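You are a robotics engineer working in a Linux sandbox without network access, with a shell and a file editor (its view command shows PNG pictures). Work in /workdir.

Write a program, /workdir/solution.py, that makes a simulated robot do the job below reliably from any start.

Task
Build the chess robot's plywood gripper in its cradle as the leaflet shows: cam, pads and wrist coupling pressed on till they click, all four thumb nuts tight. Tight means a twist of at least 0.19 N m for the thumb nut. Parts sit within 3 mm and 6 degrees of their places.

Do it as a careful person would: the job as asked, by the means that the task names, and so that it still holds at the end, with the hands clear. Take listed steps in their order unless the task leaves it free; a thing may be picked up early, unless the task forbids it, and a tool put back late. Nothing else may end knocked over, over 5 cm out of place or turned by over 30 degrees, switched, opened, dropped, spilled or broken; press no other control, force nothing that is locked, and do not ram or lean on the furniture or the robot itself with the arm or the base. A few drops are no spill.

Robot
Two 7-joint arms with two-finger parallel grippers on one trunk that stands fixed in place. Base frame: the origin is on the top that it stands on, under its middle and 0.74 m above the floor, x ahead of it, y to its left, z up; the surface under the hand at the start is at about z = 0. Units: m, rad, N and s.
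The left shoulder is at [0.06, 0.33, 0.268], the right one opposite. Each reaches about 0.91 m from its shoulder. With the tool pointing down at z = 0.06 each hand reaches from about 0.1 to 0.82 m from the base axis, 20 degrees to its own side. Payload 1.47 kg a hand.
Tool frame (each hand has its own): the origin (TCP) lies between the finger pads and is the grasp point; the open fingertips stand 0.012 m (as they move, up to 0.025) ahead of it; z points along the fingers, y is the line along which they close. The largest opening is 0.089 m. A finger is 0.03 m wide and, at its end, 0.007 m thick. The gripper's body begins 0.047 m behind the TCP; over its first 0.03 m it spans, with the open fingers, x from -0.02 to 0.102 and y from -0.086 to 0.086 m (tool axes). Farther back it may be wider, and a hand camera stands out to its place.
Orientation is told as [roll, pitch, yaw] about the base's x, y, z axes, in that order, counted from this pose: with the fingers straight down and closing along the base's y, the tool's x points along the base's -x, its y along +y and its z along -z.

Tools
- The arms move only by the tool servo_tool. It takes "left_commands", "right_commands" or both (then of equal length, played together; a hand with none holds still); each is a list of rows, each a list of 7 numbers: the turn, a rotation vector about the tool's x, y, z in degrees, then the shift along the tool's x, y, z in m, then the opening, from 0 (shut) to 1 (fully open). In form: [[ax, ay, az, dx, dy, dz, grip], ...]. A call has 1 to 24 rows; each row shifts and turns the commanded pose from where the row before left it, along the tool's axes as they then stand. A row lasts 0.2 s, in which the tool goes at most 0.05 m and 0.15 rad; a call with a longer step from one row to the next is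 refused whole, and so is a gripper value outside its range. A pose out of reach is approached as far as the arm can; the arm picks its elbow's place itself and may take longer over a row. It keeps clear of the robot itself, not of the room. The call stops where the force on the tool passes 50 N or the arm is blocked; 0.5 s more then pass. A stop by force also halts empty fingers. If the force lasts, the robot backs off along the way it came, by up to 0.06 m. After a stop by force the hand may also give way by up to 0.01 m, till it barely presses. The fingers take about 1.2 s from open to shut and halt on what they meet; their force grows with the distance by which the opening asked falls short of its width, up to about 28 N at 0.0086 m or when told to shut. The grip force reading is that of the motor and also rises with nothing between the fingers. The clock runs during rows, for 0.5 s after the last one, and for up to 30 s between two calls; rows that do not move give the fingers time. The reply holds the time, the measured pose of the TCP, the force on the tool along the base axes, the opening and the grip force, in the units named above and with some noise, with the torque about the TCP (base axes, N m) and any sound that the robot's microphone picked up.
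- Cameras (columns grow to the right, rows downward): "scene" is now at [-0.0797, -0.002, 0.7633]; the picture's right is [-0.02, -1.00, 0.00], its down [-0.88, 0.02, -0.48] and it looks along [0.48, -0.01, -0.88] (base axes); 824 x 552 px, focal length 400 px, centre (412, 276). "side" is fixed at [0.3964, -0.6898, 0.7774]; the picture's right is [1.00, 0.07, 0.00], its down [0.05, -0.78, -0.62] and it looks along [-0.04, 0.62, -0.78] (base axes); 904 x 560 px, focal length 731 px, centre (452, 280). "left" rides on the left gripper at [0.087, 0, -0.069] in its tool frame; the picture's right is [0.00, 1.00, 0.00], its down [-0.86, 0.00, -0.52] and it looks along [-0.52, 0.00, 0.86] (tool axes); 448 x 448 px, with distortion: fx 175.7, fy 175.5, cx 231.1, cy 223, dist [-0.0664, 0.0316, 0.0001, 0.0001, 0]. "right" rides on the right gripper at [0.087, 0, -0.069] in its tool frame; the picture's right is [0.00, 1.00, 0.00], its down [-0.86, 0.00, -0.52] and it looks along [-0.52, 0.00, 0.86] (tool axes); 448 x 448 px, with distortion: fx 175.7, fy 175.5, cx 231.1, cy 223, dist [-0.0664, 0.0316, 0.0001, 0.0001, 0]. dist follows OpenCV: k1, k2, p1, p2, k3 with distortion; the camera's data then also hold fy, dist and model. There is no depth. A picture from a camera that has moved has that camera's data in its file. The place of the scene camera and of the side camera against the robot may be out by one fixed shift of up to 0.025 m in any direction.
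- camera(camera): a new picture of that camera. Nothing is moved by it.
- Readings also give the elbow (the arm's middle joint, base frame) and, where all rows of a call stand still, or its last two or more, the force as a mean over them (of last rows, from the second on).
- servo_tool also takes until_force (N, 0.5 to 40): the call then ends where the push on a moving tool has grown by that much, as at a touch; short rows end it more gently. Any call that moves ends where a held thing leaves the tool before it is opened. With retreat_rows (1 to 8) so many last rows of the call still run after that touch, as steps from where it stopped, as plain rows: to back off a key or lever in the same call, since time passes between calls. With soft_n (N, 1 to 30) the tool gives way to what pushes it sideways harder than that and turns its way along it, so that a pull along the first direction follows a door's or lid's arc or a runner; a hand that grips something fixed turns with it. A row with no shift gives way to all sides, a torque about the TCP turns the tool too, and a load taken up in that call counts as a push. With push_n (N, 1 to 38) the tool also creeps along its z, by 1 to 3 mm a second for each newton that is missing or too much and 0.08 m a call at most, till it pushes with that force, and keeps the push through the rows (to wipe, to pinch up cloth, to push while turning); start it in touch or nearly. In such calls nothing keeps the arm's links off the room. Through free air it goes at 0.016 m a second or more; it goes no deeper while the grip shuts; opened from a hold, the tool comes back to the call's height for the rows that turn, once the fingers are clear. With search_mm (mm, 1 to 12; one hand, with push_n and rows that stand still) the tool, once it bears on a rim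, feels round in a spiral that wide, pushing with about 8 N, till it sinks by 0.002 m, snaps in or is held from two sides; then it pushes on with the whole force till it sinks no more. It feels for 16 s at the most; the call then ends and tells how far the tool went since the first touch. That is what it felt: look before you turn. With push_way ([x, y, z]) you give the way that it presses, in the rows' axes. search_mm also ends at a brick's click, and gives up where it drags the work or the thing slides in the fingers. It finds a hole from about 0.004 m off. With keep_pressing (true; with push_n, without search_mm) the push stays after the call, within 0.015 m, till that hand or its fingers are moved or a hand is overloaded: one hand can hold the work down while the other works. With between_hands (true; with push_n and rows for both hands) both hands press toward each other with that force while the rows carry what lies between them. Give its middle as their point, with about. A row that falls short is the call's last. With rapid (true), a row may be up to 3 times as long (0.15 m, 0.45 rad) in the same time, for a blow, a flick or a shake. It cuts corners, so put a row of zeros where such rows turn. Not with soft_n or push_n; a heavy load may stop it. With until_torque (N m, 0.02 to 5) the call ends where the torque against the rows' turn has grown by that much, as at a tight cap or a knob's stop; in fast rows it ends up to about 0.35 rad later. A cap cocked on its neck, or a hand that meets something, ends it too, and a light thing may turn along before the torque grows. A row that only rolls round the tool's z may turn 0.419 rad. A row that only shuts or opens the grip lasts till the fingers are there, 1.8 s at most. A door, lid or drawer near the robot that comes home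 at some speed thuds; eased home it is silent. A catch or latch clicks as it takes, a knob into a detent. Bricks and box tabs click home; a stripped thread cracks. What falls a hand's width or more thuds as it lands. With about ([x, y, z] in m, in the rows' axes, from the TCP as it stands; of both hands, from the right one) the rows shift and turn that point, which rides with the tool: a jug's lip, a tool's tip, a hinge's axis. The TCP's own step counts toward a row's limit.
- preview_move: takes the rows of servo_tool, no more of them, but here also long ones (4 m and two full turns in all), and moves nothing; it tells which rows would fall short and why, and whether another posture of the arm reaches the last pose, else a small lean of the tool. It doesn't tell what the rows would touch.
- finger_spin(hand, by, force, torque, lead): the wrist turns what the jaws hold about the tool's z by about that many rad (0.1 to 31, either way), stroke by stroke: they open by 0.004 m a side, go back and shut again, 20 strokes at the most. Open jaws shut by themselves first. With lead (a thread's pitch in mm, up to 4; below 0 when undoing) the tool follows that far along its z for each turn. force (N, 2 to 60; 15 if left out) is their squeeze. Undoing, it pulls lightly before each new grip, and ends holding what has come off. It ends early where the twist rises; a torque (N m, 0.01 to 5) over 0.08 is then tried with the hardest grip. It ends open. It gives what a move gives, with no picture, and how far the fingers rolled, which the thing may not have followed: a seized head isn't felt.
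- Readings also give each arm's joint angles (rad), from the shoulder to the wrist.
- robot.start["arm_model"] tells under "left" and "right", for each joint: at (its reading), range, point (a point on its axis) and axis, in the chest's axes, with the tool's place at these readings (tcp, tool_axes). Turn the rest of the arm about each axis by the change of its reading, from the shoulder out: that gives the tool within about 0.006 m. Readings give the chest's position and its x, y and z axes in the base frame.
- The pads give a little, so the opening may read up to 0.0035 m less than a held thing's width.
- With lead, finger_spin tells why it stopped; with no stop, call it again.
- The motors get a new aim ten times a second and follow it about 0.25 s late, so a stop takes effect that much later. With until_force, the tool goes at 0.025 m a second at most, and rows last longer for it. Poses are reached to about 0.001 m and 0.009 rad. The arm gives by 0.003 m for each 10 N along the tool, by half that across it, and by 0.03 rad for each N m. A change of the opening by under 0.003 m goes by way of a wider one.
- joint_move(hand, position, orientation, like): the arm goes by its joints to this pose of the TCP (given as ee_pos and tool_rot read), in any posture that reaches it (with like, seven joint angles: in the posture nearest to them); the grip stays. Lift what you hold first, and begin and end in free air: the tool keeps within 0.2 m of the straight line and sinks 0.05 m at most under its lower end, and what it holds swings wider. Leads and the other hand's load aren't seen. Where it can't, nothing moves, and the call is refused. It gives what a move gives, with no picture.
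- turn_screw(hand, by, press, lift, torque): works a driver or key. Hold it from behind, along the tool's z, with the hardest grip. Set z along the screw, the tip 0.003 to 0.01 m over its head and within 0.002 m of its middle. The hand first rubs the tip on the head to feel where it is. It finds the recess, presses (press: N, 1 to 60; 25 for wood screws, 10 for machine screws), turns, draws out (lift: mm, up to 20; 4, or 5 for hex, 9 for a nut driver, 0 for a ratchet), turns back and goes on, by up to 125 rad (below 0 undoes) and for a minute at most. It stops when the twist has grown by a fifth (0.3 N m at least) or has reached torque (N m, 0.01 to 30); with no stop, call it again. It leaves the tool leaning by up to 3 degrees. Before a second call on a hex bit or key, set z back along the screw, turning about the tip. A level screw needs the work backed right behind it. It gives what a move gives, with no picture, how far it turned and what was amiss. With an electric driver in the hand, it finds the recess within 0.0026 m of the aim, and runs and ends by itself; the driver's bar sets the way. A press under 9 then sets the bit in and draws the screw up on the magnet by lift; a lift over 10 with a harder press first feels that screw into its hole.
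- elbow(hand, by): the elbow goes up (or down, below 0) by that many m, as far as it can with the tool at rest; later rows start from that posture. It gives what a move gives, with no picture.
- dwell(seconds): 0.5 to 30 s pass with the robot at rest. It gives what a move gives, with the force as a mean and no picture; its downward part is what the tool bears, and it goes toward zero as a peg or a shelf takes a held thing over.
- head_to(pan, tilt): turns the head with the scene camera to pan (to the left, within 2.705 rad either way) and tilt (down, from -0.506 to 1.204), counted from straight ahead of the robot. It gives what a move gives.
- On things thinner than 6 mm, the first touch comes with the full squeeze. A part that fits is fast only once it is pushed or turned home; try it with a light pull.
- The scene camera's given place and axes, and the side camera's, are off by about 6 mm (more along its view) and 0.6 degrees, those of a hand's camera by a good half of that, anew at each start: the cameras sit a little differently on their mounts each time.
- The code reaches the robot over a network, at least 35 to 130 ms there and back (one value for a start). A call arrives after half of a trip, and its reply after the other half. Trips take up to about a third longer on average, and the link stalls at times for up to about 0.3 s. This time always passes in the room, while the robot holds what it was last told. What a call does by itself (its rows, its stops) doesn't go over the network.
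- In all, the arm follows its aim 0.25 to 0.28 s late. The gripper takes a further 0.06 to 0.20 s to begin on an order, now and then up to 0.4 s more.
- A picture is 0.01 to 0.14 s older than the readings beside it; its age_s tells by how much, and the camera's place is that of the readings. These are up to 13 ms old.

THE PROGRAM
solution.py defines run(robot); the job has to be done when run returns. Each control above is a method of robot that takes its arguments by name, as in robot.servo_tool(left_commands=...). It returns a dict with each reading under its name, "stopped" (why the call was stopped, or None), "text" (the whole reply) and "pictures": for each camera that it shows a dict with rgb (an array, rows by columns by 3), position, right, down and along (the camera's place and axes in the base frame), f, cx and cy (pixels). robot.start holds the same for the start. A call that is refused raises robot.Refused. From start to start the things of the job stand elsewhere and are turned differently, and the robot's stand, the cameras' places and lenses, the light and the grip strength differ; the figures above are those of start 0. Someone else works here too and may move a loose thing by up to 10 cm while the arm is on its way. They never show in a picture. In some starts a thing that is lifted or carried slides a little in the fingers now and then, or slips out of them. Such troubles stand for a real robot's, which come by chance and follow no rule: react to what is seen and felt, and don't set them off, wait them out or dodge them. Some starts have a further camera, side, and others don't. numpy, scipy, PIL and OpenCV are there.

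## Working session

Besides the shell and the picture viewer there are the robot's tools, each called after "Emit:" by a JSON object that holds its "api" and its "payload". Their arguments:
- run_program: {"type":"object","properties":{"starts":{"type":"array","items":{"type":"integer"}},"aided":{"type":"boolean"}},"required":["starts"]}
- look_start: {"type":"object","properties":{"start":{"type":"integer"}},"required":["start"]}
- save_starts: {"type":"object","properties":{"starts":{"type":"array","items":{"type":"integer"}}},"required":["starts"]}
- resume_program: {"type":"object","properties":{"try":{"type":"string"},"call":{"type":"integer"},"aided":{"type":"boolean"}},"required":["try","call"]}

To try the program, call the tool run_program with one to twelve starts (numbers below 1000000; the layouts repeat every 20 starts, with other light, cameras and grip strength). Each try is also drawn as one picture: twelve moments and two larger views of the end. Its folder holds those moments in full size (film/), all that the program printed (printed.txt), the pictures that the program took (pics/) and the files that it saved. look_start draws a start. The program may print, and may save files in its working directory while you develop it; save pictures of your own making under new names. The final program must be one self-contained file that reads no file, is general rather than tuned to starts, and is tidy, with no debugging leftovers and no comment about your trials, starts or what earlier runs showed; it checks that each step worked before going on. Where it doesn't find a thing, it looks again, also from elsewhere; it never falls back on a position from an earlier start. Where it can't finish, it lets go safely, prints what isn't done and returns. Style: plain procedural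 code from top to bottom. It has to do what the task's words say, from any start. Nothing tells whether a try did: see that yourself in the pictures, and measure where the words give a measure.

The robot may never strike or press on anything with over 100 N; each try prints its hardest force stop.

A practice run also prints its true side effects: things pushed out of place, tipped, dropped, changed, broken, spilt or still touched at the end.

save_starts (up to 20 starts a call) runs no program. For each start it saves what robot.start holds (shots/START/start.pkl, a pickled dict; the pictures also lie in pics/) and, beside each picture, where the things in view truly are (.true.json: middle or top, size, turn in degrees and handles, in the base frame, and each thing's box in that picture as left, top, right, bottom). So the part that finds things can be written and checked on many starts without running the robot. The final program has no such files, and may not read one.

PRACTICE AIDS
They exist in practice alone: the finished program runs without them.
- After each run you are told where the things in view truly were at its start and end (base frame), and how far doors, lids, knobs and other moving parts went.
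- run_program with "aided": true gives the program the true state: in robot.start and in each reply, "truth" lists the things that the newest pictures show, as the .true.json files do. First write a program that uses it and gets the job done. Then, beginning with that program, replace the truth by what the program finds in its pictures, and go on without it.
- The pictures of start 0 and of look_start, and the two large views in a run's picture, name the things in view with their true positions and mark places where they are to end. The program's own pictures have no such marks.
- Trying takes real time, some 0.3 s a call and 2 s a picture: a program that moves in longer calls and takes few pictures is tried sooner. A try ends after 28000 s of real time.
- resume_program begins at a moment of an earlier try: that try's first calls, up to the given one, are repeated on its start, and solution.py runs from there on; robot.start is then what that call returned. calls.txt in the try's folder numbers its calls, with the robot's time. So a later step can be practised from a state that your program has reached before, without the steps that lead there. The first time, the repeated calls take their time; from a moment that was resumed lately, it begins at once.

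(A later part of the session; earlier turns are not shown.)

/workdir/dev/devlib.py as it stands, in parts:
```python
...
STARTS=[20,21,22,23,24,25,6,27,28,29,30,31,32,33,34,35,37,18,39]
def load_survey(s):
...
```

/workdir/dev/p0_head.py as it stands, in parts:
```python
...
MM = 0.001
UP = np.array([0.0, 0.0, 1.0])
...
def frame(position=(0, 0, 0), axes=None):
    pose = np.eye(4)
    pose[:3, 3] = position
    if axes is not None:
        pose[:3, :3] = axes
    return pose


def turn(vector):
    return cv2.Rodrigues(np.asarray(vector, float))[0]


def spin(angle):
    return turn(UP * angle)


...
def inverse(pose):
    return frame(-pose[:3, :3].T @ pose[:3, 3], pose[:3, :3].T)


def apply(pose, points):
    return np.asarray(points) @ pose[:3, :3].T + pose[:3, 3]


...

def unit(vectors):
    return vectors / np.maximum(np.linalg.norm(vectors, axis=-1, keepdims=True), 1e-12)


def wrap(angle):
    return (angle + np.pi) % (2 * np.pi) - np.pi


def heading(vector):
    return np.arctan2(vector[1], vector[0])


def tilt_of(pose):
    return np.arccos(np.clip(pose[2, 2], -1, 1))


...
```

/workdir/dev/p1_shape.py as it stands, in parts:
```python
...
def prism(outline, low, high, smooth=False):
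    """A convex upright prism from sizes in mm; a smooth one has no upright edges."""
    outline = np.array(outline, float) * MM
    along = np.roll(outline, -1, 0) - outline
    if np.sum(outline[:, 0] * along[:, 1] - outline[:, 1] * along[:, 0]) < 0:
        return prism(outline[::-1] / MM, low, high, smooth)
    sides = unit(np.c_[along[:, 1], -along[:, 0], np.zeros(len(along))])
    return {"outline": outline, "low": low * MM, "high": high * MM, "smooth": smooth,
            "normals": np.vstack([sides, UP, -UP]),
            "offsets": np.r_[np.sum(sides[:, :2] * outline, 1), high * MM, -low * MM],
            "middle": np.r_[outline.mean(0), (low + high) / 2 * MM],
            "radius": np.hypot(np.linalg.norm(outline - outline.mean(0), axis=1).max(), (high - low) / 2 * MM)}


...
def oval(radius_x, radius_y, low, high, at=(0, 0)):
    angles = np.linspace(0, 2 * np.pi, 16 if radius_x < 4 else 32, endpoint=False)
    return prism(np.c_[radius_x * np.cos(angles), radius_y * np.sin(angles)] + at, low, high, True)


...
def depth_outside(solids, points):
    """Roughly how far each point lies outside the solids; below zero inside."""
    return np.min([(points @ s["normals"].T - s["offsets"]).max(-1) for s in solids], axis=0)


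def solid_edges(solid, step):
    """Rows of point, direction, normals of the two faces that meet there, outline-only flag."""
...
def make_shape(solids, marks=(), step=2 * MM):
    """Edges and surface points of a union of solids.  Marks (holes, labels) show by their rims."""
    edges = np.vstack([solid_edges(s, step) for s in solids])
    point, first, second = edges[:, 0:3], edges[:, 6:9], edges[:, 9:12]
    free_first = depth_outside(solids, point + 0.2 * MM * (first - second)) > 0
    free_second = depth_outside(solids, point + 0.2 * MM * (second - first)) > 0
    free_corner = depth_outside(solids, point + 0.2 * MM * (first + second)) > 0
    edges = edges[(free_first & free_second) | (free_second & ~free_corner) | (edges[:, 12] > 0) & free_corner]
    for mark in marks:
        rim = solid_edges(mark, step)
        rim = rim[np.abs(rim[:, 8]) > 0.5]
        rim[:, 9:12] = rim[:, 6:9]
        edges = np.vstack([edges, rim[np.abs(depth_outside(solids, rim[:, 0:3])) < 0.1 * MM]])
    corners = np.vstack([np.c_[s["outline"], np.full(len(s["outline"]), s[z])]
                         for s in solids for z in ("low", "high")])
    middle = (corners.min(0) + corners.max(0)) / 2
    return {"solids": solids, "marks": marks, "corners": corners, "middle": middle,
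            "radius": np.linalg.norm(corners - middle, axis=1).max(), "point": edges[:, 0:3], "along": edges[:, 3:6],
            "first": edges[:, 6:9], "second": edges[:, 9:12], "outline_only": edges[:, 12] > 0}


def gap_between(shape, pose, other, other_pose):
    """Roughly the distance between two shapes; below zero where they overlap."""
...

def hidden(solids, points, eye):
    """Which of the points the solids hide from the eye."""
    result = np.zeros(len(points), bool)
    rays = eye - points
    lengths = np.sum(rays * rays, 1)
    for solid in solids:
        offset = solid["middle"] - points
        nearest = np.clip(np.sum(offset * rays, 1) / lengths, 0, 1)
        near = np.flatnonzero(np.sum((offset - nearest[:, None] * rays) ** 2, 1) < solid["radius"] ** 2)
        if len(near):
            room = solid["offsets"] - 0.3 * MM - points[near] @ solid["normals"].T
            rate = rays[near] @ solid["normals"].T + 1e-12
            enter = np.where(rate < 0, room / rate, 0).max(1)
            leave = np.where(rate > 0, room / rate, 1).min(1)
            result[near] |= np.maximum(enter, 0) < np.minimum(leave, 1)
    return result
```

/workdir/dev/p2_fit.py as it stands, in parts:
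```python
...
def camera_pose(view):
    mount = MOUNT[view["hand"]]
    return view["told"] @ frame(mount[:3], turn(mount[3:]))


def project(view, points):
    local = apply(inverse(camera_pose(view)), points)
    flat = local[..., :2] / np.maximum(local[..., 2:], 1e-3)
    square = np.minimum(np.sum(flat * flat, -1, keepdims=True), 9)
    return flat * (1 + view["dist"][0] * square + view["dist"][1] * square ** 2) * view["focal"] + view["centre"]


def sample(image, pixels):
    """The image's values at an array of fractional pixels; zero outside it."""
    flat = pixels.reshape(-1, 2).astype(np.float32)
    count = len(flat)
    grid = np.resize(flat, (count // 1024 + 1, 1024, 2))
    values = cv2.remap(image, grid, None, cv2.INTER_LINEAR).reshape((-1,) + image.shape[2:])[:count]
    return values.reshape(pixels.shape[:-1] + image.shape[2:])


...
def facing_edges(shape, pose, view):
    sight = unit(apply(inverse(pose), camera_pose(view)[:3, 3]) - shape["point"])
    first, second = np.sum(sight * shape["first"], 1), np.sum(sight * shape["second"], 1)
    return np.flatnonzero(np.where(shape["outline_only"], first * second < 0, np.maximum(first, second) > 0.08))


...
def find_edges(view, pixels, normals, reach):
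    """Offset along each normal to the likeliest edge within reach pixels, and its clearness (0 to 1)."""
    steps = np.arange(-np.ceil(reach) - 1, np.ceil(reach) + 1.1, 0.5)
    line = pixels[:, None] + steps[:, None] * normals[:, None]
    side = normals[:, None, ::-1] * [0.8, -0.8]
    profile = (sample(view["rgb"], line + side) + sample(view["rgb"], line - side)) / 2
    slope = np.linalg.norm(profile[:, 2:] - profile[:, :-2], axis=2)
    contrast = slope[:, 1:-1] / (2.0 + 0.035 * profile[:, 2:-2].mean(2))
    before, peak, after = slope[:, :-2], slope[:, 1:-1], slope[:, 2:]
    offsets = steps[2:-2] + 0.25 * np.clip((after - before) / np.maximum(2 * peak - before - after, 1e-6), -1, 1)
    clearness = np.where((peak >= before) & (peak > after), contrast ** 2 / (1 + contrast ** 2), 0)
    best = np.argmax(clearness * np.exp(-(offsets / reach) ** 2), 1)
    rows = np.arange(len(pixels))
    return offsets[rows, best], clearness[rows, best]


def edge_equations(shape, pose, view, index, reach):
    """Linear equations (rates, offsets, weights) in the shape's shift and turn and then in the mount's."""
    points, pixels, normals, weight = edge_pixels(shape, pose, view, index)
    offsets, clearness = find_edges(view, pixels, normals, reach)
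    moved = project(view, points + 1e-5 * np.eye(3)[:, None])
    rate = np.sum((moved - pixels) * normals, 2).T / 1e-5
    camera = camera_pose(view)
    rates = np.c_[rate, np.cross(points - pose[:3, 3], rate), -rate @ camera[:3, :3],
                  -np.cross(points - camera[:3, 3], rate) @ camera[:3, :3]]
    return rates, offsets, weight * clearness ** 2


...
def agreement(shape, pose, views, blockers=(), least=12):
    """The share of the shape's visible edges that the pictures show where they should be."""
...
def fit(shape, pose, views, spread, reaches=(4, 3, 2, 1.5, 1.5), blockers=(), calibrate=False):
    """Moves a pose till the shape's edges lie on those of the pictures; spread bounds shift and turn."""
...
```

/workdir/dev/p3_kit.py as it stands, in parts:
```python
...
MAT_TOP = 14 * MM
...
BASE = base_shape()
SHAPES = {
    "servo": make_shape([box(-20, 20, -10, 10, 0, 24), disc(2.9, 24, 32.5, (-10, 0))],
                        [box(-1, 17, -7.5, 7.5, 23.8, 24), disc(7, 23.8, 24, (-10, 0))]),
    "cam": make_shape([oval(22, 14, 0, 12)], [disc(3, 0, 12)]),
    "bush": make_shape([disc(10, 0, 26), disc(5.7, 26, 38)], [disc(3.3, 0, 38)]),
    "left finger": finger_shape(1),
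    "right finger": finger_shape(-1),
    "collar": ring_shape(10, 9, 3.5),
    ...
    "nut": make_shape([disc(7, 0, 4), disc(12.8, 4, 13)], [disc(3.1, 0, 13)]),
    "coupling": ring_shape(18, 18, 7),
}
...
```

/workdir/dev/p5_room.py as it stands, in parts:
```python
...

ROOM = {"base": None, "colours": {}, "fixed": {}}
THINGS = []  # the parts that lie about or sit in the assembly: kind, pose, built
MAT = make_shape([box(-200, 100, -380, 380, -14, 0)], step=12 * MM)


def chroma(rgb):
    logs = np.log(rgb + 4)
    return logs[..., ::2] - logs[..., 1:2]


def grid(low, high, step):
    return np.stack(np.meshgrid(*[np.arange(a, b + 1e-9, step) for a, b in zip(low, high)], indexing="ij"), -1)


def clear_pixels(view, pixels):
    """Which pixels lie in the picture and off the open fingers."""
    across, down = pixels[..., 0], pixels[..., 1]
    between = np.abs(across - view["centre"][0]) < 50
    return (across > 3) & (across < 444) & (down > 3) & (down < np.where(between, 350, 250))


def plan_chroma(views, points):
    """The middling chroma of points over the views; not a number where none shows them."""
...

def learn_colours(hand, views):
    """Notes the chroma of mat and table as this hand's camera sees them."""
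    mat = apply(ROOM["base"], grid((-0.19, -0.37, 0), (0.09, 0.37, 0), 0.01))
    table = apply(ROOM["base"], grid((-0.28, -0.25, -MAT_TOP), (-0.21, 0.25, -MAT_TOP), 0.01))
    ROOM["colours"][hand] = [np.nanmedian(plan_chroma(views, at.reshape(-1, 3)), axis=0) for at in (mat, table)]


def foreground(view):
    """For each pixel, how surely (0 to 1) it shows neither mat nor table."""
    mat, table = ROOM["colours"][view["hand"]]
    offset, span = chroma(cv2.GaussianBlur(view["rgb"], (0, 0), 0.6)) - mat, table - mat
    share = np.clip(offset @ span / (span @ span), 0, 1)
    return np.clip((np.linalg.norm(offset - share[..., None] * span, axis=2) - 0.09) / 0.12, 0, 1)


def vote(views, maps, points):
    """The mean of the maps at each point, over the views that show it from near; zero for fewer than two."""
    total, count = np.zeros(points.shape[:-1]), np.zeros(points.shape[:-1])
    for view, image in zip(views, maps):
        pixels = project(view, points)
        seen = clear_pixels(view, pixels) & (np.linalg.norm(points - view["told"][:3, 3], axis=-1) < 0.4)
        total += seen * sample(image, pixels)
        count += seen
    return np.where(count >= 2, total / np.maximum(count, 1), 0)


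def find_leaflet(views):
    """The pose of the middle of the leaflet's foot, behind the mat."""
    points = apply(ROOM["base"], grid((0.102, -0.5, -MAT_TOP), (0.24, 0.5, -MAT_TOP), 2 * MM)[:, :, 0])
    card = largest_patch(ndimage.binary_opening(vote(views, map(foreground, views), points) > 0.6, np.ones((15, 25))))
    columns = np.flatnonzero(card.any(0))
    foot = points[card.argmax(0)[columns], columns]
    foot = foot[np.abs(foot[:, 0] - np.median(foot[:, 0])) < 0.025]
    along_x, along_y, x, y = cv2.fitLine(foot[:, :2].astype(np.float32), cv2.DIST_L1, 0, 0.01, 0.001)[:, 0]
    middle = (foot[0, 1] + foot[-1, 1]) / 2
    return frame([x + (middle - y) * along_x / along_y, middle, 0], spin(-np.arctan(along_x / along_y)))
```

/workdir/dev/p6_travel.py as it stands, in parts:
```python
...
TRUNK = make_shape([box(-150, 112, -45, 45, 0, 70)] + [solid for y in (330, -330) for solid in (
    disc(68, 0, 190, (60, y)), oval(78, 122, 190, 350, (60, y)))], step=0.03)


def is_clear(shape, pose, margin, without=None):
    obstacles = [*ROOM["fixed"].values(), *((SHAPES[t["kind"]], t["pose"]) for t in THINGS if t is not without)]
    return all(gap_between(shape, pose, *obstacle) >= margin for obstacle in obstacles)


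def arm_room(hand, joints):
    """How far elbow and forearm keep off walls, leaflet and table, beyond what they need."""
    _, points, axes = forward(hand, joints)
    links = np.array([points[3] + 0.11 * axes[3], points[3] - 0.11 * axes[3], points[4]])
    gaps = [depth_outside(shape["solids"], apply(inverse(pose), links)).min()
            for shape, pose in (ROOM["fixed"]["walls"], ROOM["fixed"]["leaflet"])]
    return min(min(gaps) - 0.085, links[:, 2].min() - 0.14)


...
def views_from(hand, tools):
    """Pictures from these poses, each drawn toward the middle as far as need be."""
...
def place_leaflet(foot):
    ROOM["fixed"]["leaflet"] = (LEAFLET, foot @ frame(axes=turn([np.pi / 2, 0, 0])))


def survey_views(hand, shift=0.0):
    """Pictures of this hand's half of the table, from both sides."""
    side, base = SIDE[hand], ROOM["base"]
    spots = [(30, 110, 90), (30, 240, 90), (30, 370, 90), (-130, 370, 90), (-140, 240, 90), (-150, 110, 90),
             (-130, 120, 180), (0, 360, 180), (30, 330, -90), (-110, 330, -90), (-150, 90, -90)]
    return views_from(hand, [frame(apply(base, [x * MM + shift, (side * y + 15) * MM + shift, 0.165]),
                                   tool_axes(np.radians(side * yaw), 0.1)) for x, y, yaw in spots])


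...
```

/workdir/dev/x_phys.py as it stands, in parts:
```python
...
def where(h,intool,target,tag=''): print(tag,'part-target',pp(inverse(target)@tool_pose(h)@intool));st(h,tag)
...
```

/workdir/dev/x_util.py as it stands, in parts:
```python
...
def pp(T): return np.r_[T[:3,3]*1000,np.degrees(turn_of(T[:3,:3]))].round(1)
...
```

```bash
cd /workdir/dev; python - <<'EOF'
s=open('p5_room.py').read()
a=s.index('def learn_colours');b=s.index('def find_leaflet')
s=s[:a]+'''def learn_colours(hand, views):
    """Notes the chroma halfway between mat and table as this hand's camera sees them."""
    mat = apply(ROOM["base"], grid((-0.19, -0.37, 0), (0.09, 0.37, 0), 0.01))
    table = apply(ROOM["base"], grid((-0.28, -0.25, -MAT_TOP), (-0.21, 0.25, -MAT_TOP), 0.01))
    chromas = [np.nanmedian(plan_chroma(views, points.reshape(-1, 3)), axis=0) for points in (mat, table)]
    ROOM["cast"][hand] = np.mean(chromas, 0).astype(np.float32)


def colour_numbers(view):
    """For each pixel, the number of its nearest colour in the palette."""
    if "colours" not in view:
        offset = chroma(view["rgb"]) - ROOM["cast"][view["hand"]]
        distances = [np.min([np.sum((offset - np.float32(shade)) ** 2, 2) for shade in shades], 0)
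                     for shades in PALETTE.values()]
        view["colours"] = np.argmin(distances, 0).astype(np.uint8)
    return view["colours"]


def votes(views, points):
    """For each colour of the palette, the share of the near views that show it at each point."""
    flat = points.reshape(-1, 3)
    counts = np.zeros((len(PALETTE), len(flat)), np.float32)
    for view in views:
        near = np.flatnonzero(np.linalg.norm(flat - view["told"][:3, 3], axis=1) < 0.37)
        pixels = np.rint(project(view, flat[near])).astype(int)
        seen = clear_pixels(view, pixels)
        counts[colour_numbers(view)[pixels[seen, 1], pixels[seen, 0]], near[seen]] += 1
    return (counts / np.maximum(counts.sum(0), 2.5)).reshape((-1,) + points.shape[:-1])


def floor_height(points):
    local = apply(inverse(ROOM["base"]), points)
    return np.where((np.abs(local[..., 0] + 0.05) < 0.15) & (np.abs(local[..., 1]) < 0.38), MAT_TOP, 0.0)


'''+s[b:]
s=s.replace('"colours": {}, ','"cast": {}, ')
s=s.replace('vote(views, map(foreground, views), points) > 0.6','votes(views, points)[1:].sum(0) > 0.6')
s=s.replace('''step=12 * MM)
''','''step=12 * MM)
PALETTE = {  # logarithms of red and of blue over green, counted from the mean of mat and table
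    "ground": [(-0.05, -0.175), (0, 0), (0.05, 0.175)],
    "orange": [(0.9, -0.8), (0.75, -0.52), (1.1, -0.7)],
    "red": [(1.2, -0.08), (0.85, -0.03)],
    "brass": [(0.47, -0.66), (0.5, -1.0), (0.15, -0.7)],
    "blue": [(-0.17, 0.48), (0, 0.41)],
    "wood": [(0.35, -0.26), (0.44, -0.36)],
    "grey": [(0.27, 0), (0.3, -0.07)],
}
''')
open('p5_room.py','w').write(s)
s=open('p6_travel.py').read()
a=s.index('    spots = [(30, 110, 90)');b=s.index('    return views_from(hand, [frame(apply(base, [x')
s=s[:a]+'''    spots = [(30, 110, 90), (30, 240, 90), (30, 370, 90), (-120, 370, 90), (-140, 240, 90), (-150, 110, 90),
             (-120, 190, 10), (-100, 330, 35), (20, 360, 180), (-130, 120, 180), (-150, 90, -90), (-110, 330, -90),
             (30, 330, -90)]
'''+s[b:]
open('p6_travel.py','w').write(s)
EOF
cat > p7_find.py <<'EOF'
# ---------------------------------------------------------------- finding the parts

VOXEL = 3 * MM
FLAT = np.array([3 * MM, 3 * MM, 1e-5, 1e-5, 1e-5, 0.1])  # how freely a fit may shift and turn a pose
FREE = np.array([3 * MM, 3 * MM, 2 * MM, 0.2, 0.2, 0.2])
ON_SIDE, ON_END, OVER = turn([np.pi / 2, 0, 0]), turn([0, np.pi / 2, 0]), turn([np.pi, 0, 0])
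RESTS = {  # the ways in which each kind can lie on a flat surface, besides upright
    "servo": [ON_SIDE, ON_SIDE.T, ON_END, ON_END.T], "bush": [ON_SIDE], "collar": [ON_SIDE], "pad": [ON_SIDE],
    "spacer": [ON_SIDE], "nut": [ON_SIDE, OVER], "coupling": [ON_SIDE],
}
KINDS = {"orange": ["coupling"], "red": ["pad"], "brass": ["bush"], "blue": ["servo"],
         "wood": ["cover", "left finger", "right finger"], "grey": ["cam", "nut", "collar", "spacer"]}
COUNT = {"bush": 2, "collar": 2, "pad": 2, "spacer": 4, "nut": 4}


@functools.cache
def inner_points(kind):
    """Points spread through a part, and how many voxels each stands for."""
    corners = SHAPES[kind]["corners"]
    points = np.random.default_rng(0).uniform(corners.min(0), corners.max(0), (2000, 3))
    points = points[depth_outside(SHAPES[kind]["solids"], points) < 0]
    return points[:160], len(points) / 2000 * np.prod(np.ptp(corners, axis=0) / VOXEL) / 160


def placed(points, axes, positions):
    return points @ np.swapaxes(axes, -1, -2) + positions[..., None, :]


def resting(kind, axes, positions):
    """The positions raised or lowered till the part touches mat or table."""
    rim = SHAPES[kind]["point"][~SHAPES[kind]["outline_only"]]
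    rim = placed(rim[::len(rim) // 70 + 1], axes, positions)
    return positions + UP * (floor_height(rim) - rim[..., 2]).max(-1)[..., None]


def best_filling(kind, rest, seed, volume, corner):
    """The pose that best fills the volume about the seed, and its worth; a rest of None leans in any way."""
    random = np.random.default_rng(0)
    points, share = inner_points(kind)
    count, reach = (1500 if "finger" in kind or rest is None else 400), SHAPES[kind]["radius"]
    axes = Rotation.from_rotvec(np.outer(random.uniform(-np.pi, np.pi, count), UP)).as_matrix()
    if rest is None:
        axes = Rotation.from_rotvec(random.normal(0, 0.6, (count, 3)) * [1, 1, 0]).as_matrix() @ axes
    else:
        axes = axes @ rest
    positions = seed - placed(points[random.integers(len(points), size=(count, 1))], axes, np.zeros(3))[:, 0]
    for size in (8, 6, 4, 3, 2, 1.5, 1, 0):
        positions = resting(kind, axes, positions)
        cells = np.rint((placed(points, axes, positions) - corner) / VOXEL).astype(int)
        worth = share * volume.take(np.ravel_multi_index(cells.T, volume.shape, mode="clip")).sum(0)
        parents = np.repeat(np.argsort(-worth)[:20], 12)
        noise = random.normal(0, size * MM / 2, (len(parents), 6)) * (np.arange(len(parents)) % 12 > 0)[:, None]
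        middles = placed(SHAPES[kind]["middle"][None], axes[parents], positions[parents])[:, 0] + noise[:, :3]
        turns = noise[:, 3:] / reach * (1 if rest is None else UP)
        axes = Rotation.from_rotvec(turns).as_matrix() @ axes[parents]
        positions = middles - axes @ SHAPES[kind]["middle"]
    return frame(positions[0], axes[0]), worth.max()


def best_views(views, point, count=7):
    """The nearest views that show the point."""
    showing = [view for view in views if clear_pixels(view, project(view, point))]
    return sorted(showing, key=lambda view: np.linalg.norm(view["told"][:3, 3] - point))[:count]


def blockers_near(point, without=None):
    near = [(SHAPES[t["kind"]]["solids"], t["pose"]) for t in THINGS
            if t is not without and np.linalg.norm(t["pose"][:3, 3] - point) < 0.13]
    return [(BASE["solids"], ROOM["base"]), *near]


def about_middle(kind, pose, axes):
    """The pose turned about the part's middle and its own axes."""
    return pose @ frame(SHAPES[kind]["middle"], axes) @ frame(-SHAPES[kind]["middle"])


def look_alikes(kind, pose, leaning):
    """Poses that fill much the same space and that only the edges tell apart."""
    turns = [np.eye(3)]
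    if kind == "servo":
        turns.append(spin(np.pi))
    if kind in ("nut", "bush") and (leaning or abs(pose[2, 2]) < 0.5):
        turns.append(OVER)
    return [about_middle(kind, pose, axes) for axes in turns]


def identify(kinds, seed, volume, corner, views):
    """The part and pose that best explain the pictures about a seed."""
    views, blockers = best_views(views, seed), blockers_near(seed)
    guesses = []
    for kind in kinds:
        for rest in [np.eye(3), *RESTS.get(kind, []), None]:
            pose, worth = best_filling(kind, rest, seed, volume, corner)
            guesses += [(kind, alike, rest is None, worth) for alike in look_alikes(kind, pose, rest is None)]
    most = max(1.0, *(guess[3] for guess in guesses))
    guesses = [guess for guess in guesses if guess[3] > 0.5 * most]
    if "spacer" in kinds and seed[2] - floor_height(seed) > 0.035:
        guesses.append(("spacer", frame([*seed[:2], floor_height(seed)]), False, most))
    found = []
    for kind, pose, leaning, worth in guesses:
        pose = fit(SHAPES[kind], pose, views, FREE if leaning else FLAT, blockers=blockers)
        sure = agreement(SHAPES[kind], pose, views, blockers)
        floating = abs(resting(kind, pose[:3, :3], pose[:3, 3])[2] - pose[2, 3])
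        score = sure + 0.2 * worth / most - 0.05 * leaning - 0.02 * max(0, floating / MM - 1.5)
        found.append({"kind": kind, "pose": pose, "sure": sure, "score": score, "leaning": leaning, "built": False})
    DEBUG(seed, found, most)
    return max(found, key=lambda thing: thing["score"], default=None)


def cells_near(shape, pose, margin, corner, size):
    """Index of the voxels within the margin of a shape."""
    corners = apply(pose, shape["corners"])
    low = np.clip((corners.min(0) - margin - corner) / VOXEL, 0, size).astype(int)
    high = np.clip((corners.max(0) + margin - corner) / VOXEL + 2, 0, size).astype(int)
    cells = np.indices(high - low, np.int16).reshape(3, -1).T + low.astype(np.int16)
    inside = [depth_outside(shape["solids"], apply(inverse(pose), corner + VOXEL * chunk)) < margin
              for chunk in np.array_split(cells, len(cells) // 20000 + 1)]
    return tuple(cells[np.concatenate(inside)].T)


def missing(kind):
    return COUNT.get(kind, 1) - sum(thing["kind"] == kind for thing in THINGS)


def find_parts(views, low, high):
    """Adds to the known things those missing parts that the views show between two corners."""
    corner = np.array([*low, -VOXEL / 2])
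    layer = grid(corner, [*high, corner[2]], VOXEL)[:, :, 0]
    shares = np.zeros((len(PALETTE), *layer.shape[:2], 26), np.float16)
    for level in range(1, 25):
        points = layer + UP * VOXEL * level
        shares[..., level] = votes(views, points) * (points[..., 2] > floor_height(points))
    free = np.ones(shares.shape[1:], bool)
    for name in ("base", "leaflet", "trays", "trunk"):
        free[cells_near(*ROOM["fixed"][name], 2 * MM, corner, free.shape)] = False
    for thing in THINGS:
        free[cells_near(SHAPES[thing["kind"]], thing["pose"], 3 * MM, corner, free.shape)] = False
    for colour, kinds in KINDS.items():
        own = shares[list(PALETTE).index(colour)].astype(np.float32)
        whole = 1 - shares[0].astype(np.float32) if colour == "blue" else own
        untried = free.copy()
        for _ in range(25):
            strength = ndimage.gaussian_filter(own * untried * free, 1.2 if colour != "wood" else 2)
            if strength.max() < 0.3 or not any(map(missing, kinds)):
                break
            seed = corner + VOXEL * np.array(np.unravel_index(strength.argmax(), strength.shape))
            volume = np.where(free & (shares.sum(0) > 0), np.minimum(2 * whole - 1, 0.7), -0.5)
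            thing = identify(kinds, seed, volume, corner, views)
            untried[cells_near(SHAPES["pad"], frame(seed - 7 * MM * UP), 5 * MM, corner, free.shape)] = False
            if thing and thing["sure"] > 0.4:
                THINGS.append(thing)
                free[cells_near(SHAPES[thing["kind"]], thing["pose"], 3 * MM, corner, free.shape)] = False


EOF
cat > t26.py <<'EOF'
from devlib import *
import devlib,sys,time
KIND={'motor':'servo','plate':'cover'}
LOG=[]
def DEBUG(seed,found,most): LOG.append((seed,found,most))
devlib.DEBUG=DEBUG
def mid(t): return apply(t['pose'],SHAPES[t['kind']]['middle'])
def one(s,verbose=False):
    V,T=load_survey(s);t0=time.time();THINGS.clear();LOG.clear();place_leaflet(find_leaflet(V));B=ROOM['base'][:2,3]
    find_parts(V,B+[-.31,-.45],B+[.23,.48]);dt=time.time()-t0
    pickle.dump((THINGS,ROOM),open(f'/workdir/dev/found/{s}.pk','wb'))
    msg=[];used=[];err=[]
    for t in T:
        k=t['name'].split()[-1];k=KIND.get(k,k)
        c=[x for x in THINGS if k in x['kind'] and np.linalg.norm(mid(x)-t['centre'])<.012]
        if not c: msg.append(f"MISSED {k} {t['centre']} tilt {t['tilt']}");continue
        x=c[0];used.append(id(x));tl=np.degrees(tilt_of(x['pose']));e=np.linalg.norm(mid(x)-t['centre'])*1000;tt=t['tilt']
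        if k in('pad','collar','spacer'): tt=min(tt,180-tt);tl=min(tl,180-tl)
        dy=0
        if k in('servo','finger','cam') and tt<10: dy=np.degrees(wrap((heading(x['pose'][:3,0])-np.radians(t['yaw']+90))*(2 if k=='cam' else 1)))
        if e>(4.5 if k=='finger' else 2.5) or abs(tl-tt)>6 or abs(dy)>6: msg.append(f"off {k} {t['centre']} e {e:.1f} tilt {tl:.0f}/{tt} dy {dy:.0f} sure {x['sure']:.2f}")
    rest=[f"{x['kind'][:4]}{np.round(mid(x)[:2]*1000).astype(int)}t{np.degrees(tilt_of(x['pose'])):.0f}s{x['sure']:.2f}" for x in THINGS if id(x) not in used and (np.degrees(tilt_of(x['pose']))>3 or x['sure']<.55 or x['kind'] not in('nut','coupling'))]
    print(s,f'{dt:.0f}s seeds {len(LOG)}',{k:missing(k) for k in SHAPES if missing(k)},'minsure %.2f'%min(x['sure'] for x in THINGS),'|',*rest,'|','; '.join(msg),flush=True)
    return V,T
if __name__=='__main__':
    os.makedirs('found',exist_ok=True)
    for s in [int(a) for a in sys.argv[1:]] or STARTS: one(s)
EOF
export OMP_NUM_THREADS=1 OPENBLAS_NUM_THREADS=1; (python t26.py 20 21 22 23 > /tmp/a.txt 2>&1 &  python t26.py 24 25 6 27 > /tmp/b.txt 2>&1; wait); cat /tmp/a.txt /tmp/b.txt
```

```text
20 73s seeds 63 {'collar': 2, 'spacer': 4} minsure 0.57 | | MISSED collar [0.253, -0.046, 0.019] tilt 0; MISSED collar [0.379, 0.325, 0.019] tilt 0; MISSED spacer [0.516, -0.103, 0.039] tilt 0; MISSED spacer [0.196, -0.26, 0.006] tilt 90; MISSED spacer [0.334, -0.295, 0.039] tilt 0; MISSED spacer [0.204, -0.084, 0.025] tilt 0
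21 75s seeds 67 {'right finger': 1, 'collar': 2, 'spacer': 4} minsure 0.72 | | MISSED collar [0.485, 0.38, 0.005] tilt 0; MISSED finger [0.233, 0.055, 0.026] tilt 0; MISSED collar [0.479, 0.115, 0.019] tilt 0; MISSED spacer [0.169, -0.234, 0.025] tilt 0; MISSED spacer [0.5, -0.011, 0.039] tilt 0; MISSED spacer [0.248, -0.049, 0.039] tilt 0; MISSED spacer [0.255, -0.09, 0.039] tilt 0
22 75s seeds 70 {'collar': 2, 'spacer': 4, 'nut': 1} minsure 0.48 | nut[ 560 -365]t180s0.72 | off finger [0.21, 0.164, 0.024] e 1.6 tilt 0/9 dy -0 sure 0.48; MISSED collar [0.182, -0.009, 0.005] tilt 0; MISSED collar [0.207, 0.068, 0.009] tilt 90; MISSED spacer [0.292, -0.371, 0.039] tilt 0; MISSED spacer [0.268, 0.085, 0.039] tilt 0; MISSED spacer [0.343, -0.427, 0.024] tilt 56; MISSED spacer [0.183, -0.252, 0.025] tilt 0
23 89s seeds 71 {'left finger': 1, 'collar': 2, 'spacer': 4} minsure 0.58 | | MISSED finger [0.168, 0.112, 0.012] tilt 0; MISSED collar [0.53, 0.197, 0.009] tilt 90; MISSED collar [0.275, 0.185, 0.019] tilt 0; MISSED spacer [0.412, -0.368, 0.039] tilt 0; MISSED spacer [0.365, -0.396, 0.039] tilt 0; MISSED spacer [0.197, -0.406, 0.006] tilt 90; MISSED spacer [0.266, -0.014, 0.039] tilt 0
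24 81s seeds 71 {'left finger': 1, 'collar': 2, 'spacer': 4} minsure 0.70 | coup[ 533 -312]t146s0.78 | MISSED finger [0.21, 0.263, 0.019] tilt 43; MISSED collar [0.226, 0.108, 0.019] tilt 0; MISSED collar [0.249, 0.012, 0.019] tilt 0; MISSED spacer [0.294, -0.153, 0.039] tilt 0; MISSED spacer [0.257, -0.076, 0.039] tilt 0; MISSED spacer [0.167, -0.317, 0.025] tilt 0; MISSED spacer [0.324, -0.383, 0.039] tilt 0
25 80s seeds 72 {'right finger': 1, 'collar': 2, 'spacer': 4} minsure 0.51 | nut[ 195 -268]t180s0.64 | MISSED collar [0.466, 0.157, 0.019] tilt 0; MISSED finger [0.201, -0.13, 0.012] tilt 0; MISSED collar [0.209, 0.0, 0.009] tilt 90; MISSED spacer [0.516, 0.038, 0.039] tilt 0; MISSED spacer [0.509, -0.325, 0.039] tilt 0; MISSED spacer [0.508, -0.383, 0.039] tilt 0; MISSED spacer [0.196, -0.305, 0.006] tilt 90
6 79s seeds 74 {'collar': 2, 'spacer': 4, 'nut': 1} minsure 0.57 | | MISSED collar [0.54, 0.311, 0.005] tilt 0; MISSED collar [0.237, 0.257, 0.019] tilt 0; MISSED spacer [0.545, -0.379, 0.025] tilt 0; MISSED spacer [0.314, -0.193, 0.039] tilt 0; MISSED spacer [0.186, -0.013, 0.025] tilt 0; MISSED spacer [0.275, -0.16, 0.039] tilt 0
27 76s seeds 69 {'collar': 2, 'spacer': 4, 'nut': 1} minsure 0.61 | | MISSED collar [0.469, 0.324, 0.019] tilt 0; MISSED collar [0.472, 0.398, 0.005] tilt 0; MISSED spacer [0.376, -0.419, 0.025] tilt 0; MISSED spacer [0.187, -0.126, 0.025] tilt 0; MISSED spacer [0.171, -0.233, 0.025] tilt 0; MISSED spacer [0.282, -0.043, 0.039] tilt 0; MISSED nut [0.333, -0.175, 0.021] tilt 0
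```

```bash
cd /workdir/dev; export OMP_NUM_THREADS=1 OPENBLAS_NUM_THREADS=1; cat > t27.py <<'EOF'
from t26 import *
import cProfile,pstats
s=int(sys.argv[1]);pr=cProfile.Profile();pr.enable();V,T=one(s);pr.disable()
print(pp(ROOM['fixed']['leaflet'][1]))
for seed,found,most in LOG:
    b=max(found,key=lambda t:t['score'],default=None)
    print((seed*1000).astype(int),int(most),len(found),b and (b['kind'],round(b['sure'],2)),end='; ')
pstats.Stats(pr).sort_stats('cumtime').print_stats(14)
EOF
python t27.py 25 | grep -v "^$" | cut -c1-3500 | sed 's/np.float64//g; s#/workdir/dev/##'
```

```text
25 73s seeds 72 {'right finger': 1, 'collar': 2, 'spacer': 4} minsure 0.51 | nut[ 195 -268]t180s0.64 | MISSED collar [0.466, 0.157, 0.019] tilt 0; MISSED finger [0.201, -0.13, 0.012] tilt 0; MISSED collar [0.209, 0.0, 0.009] tilt 90; MISSED spacer [0.516, 0.038, 0.039] tilt 0; MISSED spacer [0.509, -0.325, 0.039] tilt 0; MISSED spacer [0.508, -0.383, 0.039] tilt 0; MISSED spacer [0.196, -0.305, 0.006] tilt 90
[554.2 -53.1   0.   90.   -0.6  -0.6]
[ 456 -293   28] 402 3 ('coupling', (0.83)); [ 471 -473   64] 1 0 None; [ 501 -473   64] 1 0 None; [ 522 -455   64] 1 0 None; [ 486 -452   64] 1 0 None; [ 459 -452   64] 1 0 None; [234  69  25] 87 3 ('pad', (0.81)); [240 258  25] 88 3 ('pad', (0.84)); [ 294 -473   64] 1 0 None; [ 324 -473   64] 1 0 None; [ 354 -473   64] 1 0 None; [ 252 -473   64] 1 0 None; [ 375 -455   64] 1 0 None; [ 339 -452   64] 1 0 None; [ 309 -452   64] 1 0 None; [ 285 -452   64] 1 0 None; [303 309  34] 188 3 ('bush', (0.69)); [ 273 -473   64] 1 0 None; [420 273  28] 194 3 ('bush', (0.68)); [216 126  22] 459 12 ('servo', (0.32)); [219 123  40] 458 12 ('servo', (0.39)); [201 132   7] 456 12 ('servo', (0.51)); [423 -20  49] 1870 1 ('cover', (0.18)); [ 381 -182   34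] 1979 2 ('cover', (0.75)); [441 -47  43] 1866 1 ('cover', (0.17)); [ 432 -173   40] 1603 1 ('cover', (0.15)); [438   6  40] 1912 1 ('cover', (0.17)); [393 -23  52] 1839 1 ('cover', (0.22)); [453 -20  43] 1885 1 ('cover', (0.23)); [ 381 -215   40] 1597 1 ('cover', (0.15)); [ 435 -212   37] 1594 1 ('cover', (0.15)); [414 -62  37] 1874 1 ('cover', (0.16)); [ 402 -161   34] 1664 1 ('cover', (0.24)); [ 408 -218   37] 1550 1 ('cover', (0.23)); [411  15  40] 1902 1 ('cover', (0.19)); [ 438 -149   34] 1582 1 ('cover', (0.27)); [465   3  37] 1894 1 ('cover', (0.18)); [417 -44  58] 1919 1 ('cover', (0.25)); [387 -56  40] 1821 1 ('cover', (0.16)); [465 -47  37] 1929 1 ('cover', (0.22)); [ 372 -158   34] 1607 1 ('cover', (0.19)); [354 105  28] 838 4 ('left finger', (0.8)); [441 -74  34] 1875 1 ('cover', (0.15)); [387   6  40] 1869 1 ('cover', (0.19)); [ 450 -191   37] 1587 1 ('cover', (0.16)); [ 420 -146   58] 1655 1 ('cover', (0.21)); [435  30  34] 1845 1 ('cover', (0.19)); [549 -98  52] 244 4 ('cam', (0.27)); [549 -68  46] 237 4 ('cam', (0.27)); [ 552 -227   49] 230 4 ('cam', (0.22)); [561  42  58] 228 4 ('cam', (0.26)); [ 549 -122   34] 248 3 ('cam', (0.23)); [552  39  31] 239 3 ('cam', (0.34)); [474 249  28] 296 4 ('cam', (0.72)); [549 -92  28] 244 3 ('cam', (0.27)); [ 564 -119   58] 246 4 ('cam', (0.23)); [549 -47  28] 237 3 ('cam', (0.27)); [ 549 -206   34] 232 3 ('cam', (0.16)); [ 414 -401   25] 246 8 ('nut', (0.7)); [567 -83  61] 241 4 ('cam', (0.23)); [ 549 -242   31] 226 3 ('cam', (0.21)); [ 291 -263   25] 140 10 ('nut', (0.66)); [549  15  25] 236 3 ('cam', (0.34)); [ 534 -125   58] 243 4 ('cam', (0.26)); [ 387 -296   25] 125 9 ('nut', (0.64)); [534 -83  61] 245 4 ('cam', (0.29)); [ 543 -191   61] 230 4 ('cam', (0.19)); [570  66  61] 217 4 ('cam', (0.33)); [ 195 -266    7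] 140 11 ('nut', (0.64)); [567 -59  61] 238 4 ('cam', (0.25)); [ 549 -146   25] 241 3 ('cam', (0.28)); [ 564 -245   61] 225 4 ('cam', (0.21));          9272287 function calls (9272248 primitive calls) in 73.683 seconds
   Ordered by: cumulative time
   List reduced from 483 to 14 due to restriction <14>
   ncalls  tottime  percall  cumtime  percall filename:lineno(function)
        1    0.001    0.001   73.683   73.683 t26.py:8(one)
        1    1.277    1.277   69.508   69.508 p7_find.py:125(find_parts)
       72    0.019    0.000   52.493    0.729 p7_find.py:87(identify)
      194    0.080    0.000   24.781    0.128 p2_fit.py:116(fit)
      525    7.839    0.015   21.632    0.041 p7_find.py:36(best_filling)
     5352    0.104    0.000   17.188    0.003 p2_fit.py:52(visible_edges)
   479970   15.609    0.000   15.609    0.000 {method 'reduce' of 'numpy.ufunc' objects}
     5352    0.526    0.000   15.603    0.003 p2_fit.py:35(in_sight)
    19624    5.691    0.000   13.253    0.001 p1_shape.py:89(hidden)
     6660    0.557    0.000   11.312    0.002 p2_fit.py:82(edge_equations)
       25    1.531    0.061    8.823    0.353 p5_room.py:92(votes)
    13319    8.277    0.001    8.349    0.001 p7_find.py:25(placed)
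     5862    0.019    0.000    7.285    0.001 {method 'sum' of 'numpy.ndarray' objects}
```

```bash
cd /workdir/dev; python - <<'EOF'
s=open('p0_head.py').read()
s=s.replace('''def unit(vectors):
    return vectors / np.maximum(np.linalg.norm(vectors, axis=-1, keepdims=True), 1e-12)
''','''def dot(first, second):
    return np.einsum("...i,...i->...", first, second)


def unit(vectors):
    return vectors / np.sqrt(np.maximum(dot(vectors, vectors), 1e-24))[..., None]
''')
open('p0_head.py','w').write(s)
s=open('p1_shape.py').read()
a=s.index('def hidden')
s=s[:a]+'''def hidden(solids, points, eye):
    """Which of the points the solids hide from the eye."""
    result = np.zeros(len(points), bool)
    rays = eye - points
    offsets = np.array([solid["middle"] for solid in solids])[:, None] - points
    misses = offsets - np.clip(dot(offsets, rays) / dot(rays, rays), 0, 1)[..., None] * rays
    close = dot(misses, misses) < np.array([[solid["radius"] ** 2] for solid in solids])
    for number in np.flatnonzero(close.any(1)):
        solid, near = solids[number], close[number]
        room = solid["offsets"][:, None] - 0.3 * MM - solid["normals"] @ points[near].T
        rate = solid["normals"] @ rays[near].T + 1e-12
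        enter = np.where(rate < 0, room / rate, 0).max(0)
        leave = np.where(rate > 0, room / rate, 1).min(0)
        result[near] |= np.maximum(enter, 0) < np.minimum(leave, 1)
    return result


'''
s=s.replace('''    return np.min([(points @ s["normals"].T - s["offsets"]).max(-1) for s in solids], axis=0)''','''    columns = np.reshape(points, (-1, 3)).T
    depths = np.min([(s["normals"] @ columns - s["offsets"][:, None]).max(0) for s in solids], axis=0)
    return depths.reshape(np.shape(points)[:-1])''')
open('p1_shape.py','w').write(s)
s=open('p2_fit.py').read()
s=s.replace('np.minimum(np.sum(flat * flat, -1, keepdims=True), 9)','np.minimum(dot(flat, flat), 9)[..., None]')
s=s.replace('np.sum(sight * shape["first"], 1), np.sum(sight * shape["second"], 1)','dot(sight, shape["first"]), dot(sight, shape["second"])')
s=s.replace('''    slope = np.linalg.norm(profile[:, 2:] - profile[:, :-2], axis=2)
    contrast = slope[:, 1:-1] / (2.0 + 0.035 * profile[:, 2:-2].mean(2))''','''    change = profile[:, 2:] - profile[:, :-2]
    slope = np.sqrt(dot(change, change))
    contrast = slope[:, 1:-1] / (2.0 + profile[:, 2:-2] @ np.full(3, 0.035 / 3))''')
s=s.replace('np.sum((moved - pixels) * normals, 2).T','dot(moved - pixels, normals).T')
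s=s.replace('''    grid = np.resize(flat, (count // 1024 + 1, 1024, 2))
    values = cv2.remap(image, grid,''','''    rows = np.resize(flat, (count // 1024 + 1, 1024, 2))
    values = cv2.remap(image, rows,''')
open('p2_fit.py','w').write(s)
s=open('p5_room.py').read()
a=s.index('def colour_numbers');b=s.index('def floor_height')
s=s[:a]+'''def sort_colours(views):
    """Gives each view a map with the number of each pixel's nearest colour in the palette."""
    for view in views:
        offset = chroma(view["rgb"]) - ROOM["cast"][view["hand"]]
        distances = [np.min([dot(offset - shade, offset - shade) for shade in np.float32(shades)], 0)
                     for shades in PALETTE.values()]
        view["colours"] = np.argmin(distances, 0).astype(np.uint8)


def explain(views, shape, pose, colours):
    """Takes the pixels of these colours within a known shape's outline out of the vote."""
    numbers = [COLOURS.index(colour) for colour in colours]
    for view in views:
        outline = np.zeros_like(view["colours"])
        for solid in shape["solids"]:
            points = apply(pose, solid["rim"])
            points = points[apply(inverse(camera_pose(view)), points)[:, 2] > 0.02]
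            if len(points):
                hull = cv2.convexHull(np.rint(project(view, points)).astype(np.int32))
                cv2.fillConvexPoly(outline, hull, 1)
                cv2.polylines(outline, [hull], True, 1, 3)
        view["colours"][(outline > 0) & np.isin(view["colours"], numbers)] = len(COLOURS)


def votes(views, points):
    """For each colour of the palette, the share of the near views that show it at each point."""
    flat = points.reshape(-1, 3)
    counts = np.zeros((len(COLOURS) + 1, len(flat)), np.float32)
    for view in views:
        sight = flat - view["told"][:3, 3]
        near = np.flatnonzero(dot(sight, sight) < 0.37 ** 2)
        pixels = np.rint(project(view, flat[near])).astype(int)
        seen = clear_pixels(view, pixels)
        counts[view["colours"][pixels[seen, 1], pixels[seen, 0]], near[seen]] += 1
    return (counts[:-1] / np.maximum(counts[:-1].sum(0), 2.5)).reshape((-1,) + points.shape[:-1])


'''+s[b:]
s=s.replace('''(0.3, -0.07)],
}
''','''(0.3, -0.07)],
}
COLOURS = list(PALETTE)
''')
open('p5_room.py','w').write(s)
s=open('p1_shape.py').read()
a=s.index('    return {"outline": outline');b=s.index('def box')
s=s[:a]+'''    corners = np.vstack([np.c_[outline, np.full(len(outline), z * MM)] for z in (low, high)])
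    return {"outline": outline, "low": low * MM, "high": high * MM, "smooth": smooth, "corners": corners,
            "normals": np.vstack([sides, UP, -UP]),
            "offsets": np.r_[dot(sides[:, :2], outline), high * MM, -low * MM],
            "middle": corners.mean(0), "radius": np.linalg.norm(corners - corners.mean(0), axis=1).max()}


'''+s[b:]
s=s.replace('''    corners = np.vstack([np.c_[s["outline"], np.full(len(s["outline"]), s[z])]
                         for s in solids for z in ("low", "high")])
''','''    corners = np.vstack([solid["corners"] for solid in solids])
''')
s=s.replace('''    edges = np.vstack([solid_edges(s, step) for s in solids])
''','''    wires = [solid_edges(solid, step) for solid in solids]
    edges = np.vstack(wires)
''').replace('''    return {"solids": solids, "marks": marks, "corners": corners, "middle": middle,
''','''    return {"solids": solids, "wires": [wire[:, 0:3] for wire in wires], "corners": corners, "middle": middle,
''')
open('p1_shape.py','w').write(s)
s=open('p5_room.py').read()
s=s.replace('''        for solid in shape["solids"]:
            points = apply(pose, solid["rim"])
''','''        for wire in shape["wires"]:
            points = apply(pose, wire)
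''')
open('p5_room.py','w').write(s)
s=open('p7_find.py').read()
a=s.index('def cells_near')
s=s[:a]+'''def missing(kind):
    return COUNT.get(kind, 1) - sum(thing["kind"] == kind for thing in THINGS)


def explain_thing(views, thing):
    colours = [colour for colour, kinds in KINDS.items() if thing["kind"] in kinds]
    explain(views, SHAPES[thing["kind"]], thing["pose"], colours + ["grey"] * (thing["kind"] == "servo"))


def is_taken(point):
    return any(depth_outside(shape["solids"], apply(inverse(pose), point)) < 2 * MM for shape, pose in obstacles())


def find_seeds(views, low, high):
    """For each colour, the spots over the table that most views show in it, the clearest first."""
    step = 4 * MM
    layer = grid([*low, 2 * MM], [*high, 2 * MM], step)[:, :, 0]
    levels = [layer + UP * step * level for level in range(18)]
    shares = np.stack([votes(views, points) * (points[..., 2] > floor_height(points)) for points in levels], -1)
    seeds = {}
    for colour in KINDS:
        strength = ndimage.gaussian_filter(shares[COLOURS.index(colour)], 1.3 if colour == "wood" else 0.8)
        peaks = np.argwhere((strength > 0.33) & (strength == ndimage.maximum_filter(strength, 5)))
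        seeds[colour] = layer[0, 0] + step * peaks[np.argsort(-strength[tuple(peaks.T)])]
    return seeds


def find_parts(views, low, high):
    """Adds to the known things those missing parts that the views show between two corners."""
    sort_colours(views)
    explain(views, BASE, ROOM["base"], ["wood"])
    for name in ("leaflet", "trays", "trunk"):
        explain(views, *ROOM["fixed"][name], KINDS)
    for thing in THINGS:
        explain_thing(views, thing)
    for colour, seeds in find_seeds(views, low, high).items():
        for seed in seeds[:60]:
            if not any(missing(kind) > 0 for kind in KINDS[colour]):
                break
            if not is_taken(seed) and votes(views, seed)[COLOURS.index(colour)] > 0.4:
                thing = identify(colour, seed, views)
                if thing and thing["sure"] > 0.4:
                    THINGS.append(thing)
                    explain_thing(views, thing)


'''
s=s.replace('''def identify(kinds, seed, volume, corner, views):
    """The part and pose that best explain the pictures about a seed."""
    views, blockers = best_views(views, seed), blockers_near(seed)
''','''def identify(colour, seed, views):
    """The part and pose that best explain the pictures about a seed."""
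    kinds, reach = KINDS[colour], 0.15 if colour == "wood" else 0.05
    corner = np.array([*(seed[:2] - reach), VOXEL / 2])
    shares = votes(best_views(views, seed, 12), grid(corner, [*(seed[:2] + reach), 0.07], VOXEL))
    own = shares[COLOURS.index(colour)] + shares[COLOURS.index("grey")] * (colour == "blue")
    volume = np.minimum(2 * own - 1, 0.7)
    views, blockers = best_views(views, seed), blockers_near(seed)
''')
open('p7_find.py','w').write(s)
s=open('p6_travel.py').read()
a=s.index('def is_clear');b=s.index('def arm_room')
s=s[:a]+'''def obstacles(without=None):
    return [*ROOM["fixed"].values(), *((SHAPES[t["kind"]], t["pose"]) for t in THINGS if t is not without)]


def is_clear(shape, pose, margin, without=None):
    return all(gap_between(shape, pose, *obstacle) >= margin for obstacle in obstacles(without))


'''+s[b:]
s=s.replace('oval(78, 122, 190, 350, (60, y)))], step=0.03)','oval(78, 122, 190, 350, (60, y)))], step=0.03)')
open('p6_travel.py','w').write(s)
s=open('t26.py').read()
s=s.replace('place_leaflet(find_leaflet(V))','sort_colours(V);place_leaflet(find_leaflet(V))')
open('t26.py','w').write(s)
EOF
export OMP_NUM_THREADS=1 OPENBLAS_NUM_THREADS=1; python t27.py 25 | grep -v "^$" | cut -c1-3500 | sed 's/np.float64//g; s#/workdir/dev/##' | head -16
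```

```text
25 46s seeds 27 {'servo': 1, 'nut': -1} minsure 0.40 | nut[ 195 -268]t180s0.64 nut[ 197 -309]t90s0.40 spac[238 292]t100s0.42 | MISSED servo [0.202, 0.13, 0.024] tilt 25; off collar [0.209, 0.0, 0.009] e 1.5 tilt 80/90 dy 0 sure 0.57; MISSED spacer [0.196, -0.305, 0.006] tilt 90
[554.2 -53.1   0.   90.   -0.6  -0.6]
[ 455 -293   26] 403 3 ('coupling', (0.83)); [239 258  26] 87 3 ('pad', (0.84)); [235  66  26] 88 3 ('pad', (0.88)); [303 310  34] 190 3 ('bush', (0.7)); [419 270  34] 192 3 ('bush', (0.68)); [215 126  22] 463 12 ('servo', (0.32)); [227  94  42] 393 12 ('servo', (0.3)); [ 383 -185   34] 2028 2 ('cover', (0.74)); [351 102  30] 850 4 ('left finger', (0.77)); [195 -93   2] 720 4 ('right finger', (0.75)); [475 250  26] 296 4 ('cam', (0.79)); [ 415 -401   26] 249 8 ('nut', (0.7)); [ 191 -269    2] 137 11 ('nut', (0.64)); [ 387 -297   26] 126 11 ('nut', (0.7)); [ 291 -261   26] 147 8 ('nut', (0.67)); [ 195 -305    6] 167 7 ('spacer', (0.38)); [ 183 -305    2] 166 7 ('nut', (0.4)); [467 158  22] 73 10 ('collar', (0.69)); [195 130  30] 138 4 ('spacer', (0.35)); [187 134  18] 135 2 ('spacer', (0.35)); [ 507 -381   62] 1 1 ('spacer', (0.62)); [ 511 -325   58] 1 1 ('spacer', (0.62)); [359 -21  30] 73 8 ('nut', (0.4)); [207  -1  10] 27 1 ('collar', (0.57)); [243 294  22] 143 2 ('spacer', (0.42)); [239 230  22] 81 7 ('cam', (0.39)); [515  38  62] 10 2 ('spacer', (0.56));          4190304 function calls (4190261 primitive calls) in 45.719 seconds
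   Ordered by: cumulative time
   List reduced from 508 to 14 due to restriction <14>
   ncalls  tottime  percall  cumtime  percall filename:lineno(function)
        1    0.002    0.002   45.719   45.719 t26.py:8(one)
        1    0.007    0.007   41.882   41.882 p7_find.py:142(find_parts)
       27    0.020    0.001   35.051    1.298 p7_find.py:87(identify)
      143    0.073    0.001   17.235    0.121 p2_fit.py:117(fit)
      249    4.049    0.016   10.870    0.044 p7_find.py:36(best_filling)
     4004    0.093    0.000    9.600    0.002 p2_fit.py:52(visible_edges)
     4985    0.487    0.000    9.557    0.002 p2_fit.py:83(edge_equations)
     4004    0.545    0.000    8.402    0.002 p2_fit.py:35(in_sight)
        2    3.672    1.836    6.629    3.314 p5_room.py:83(sort_colours)
    26348    2.758    0.000    6.430    0.000 p2_fit.py:19(project)
```

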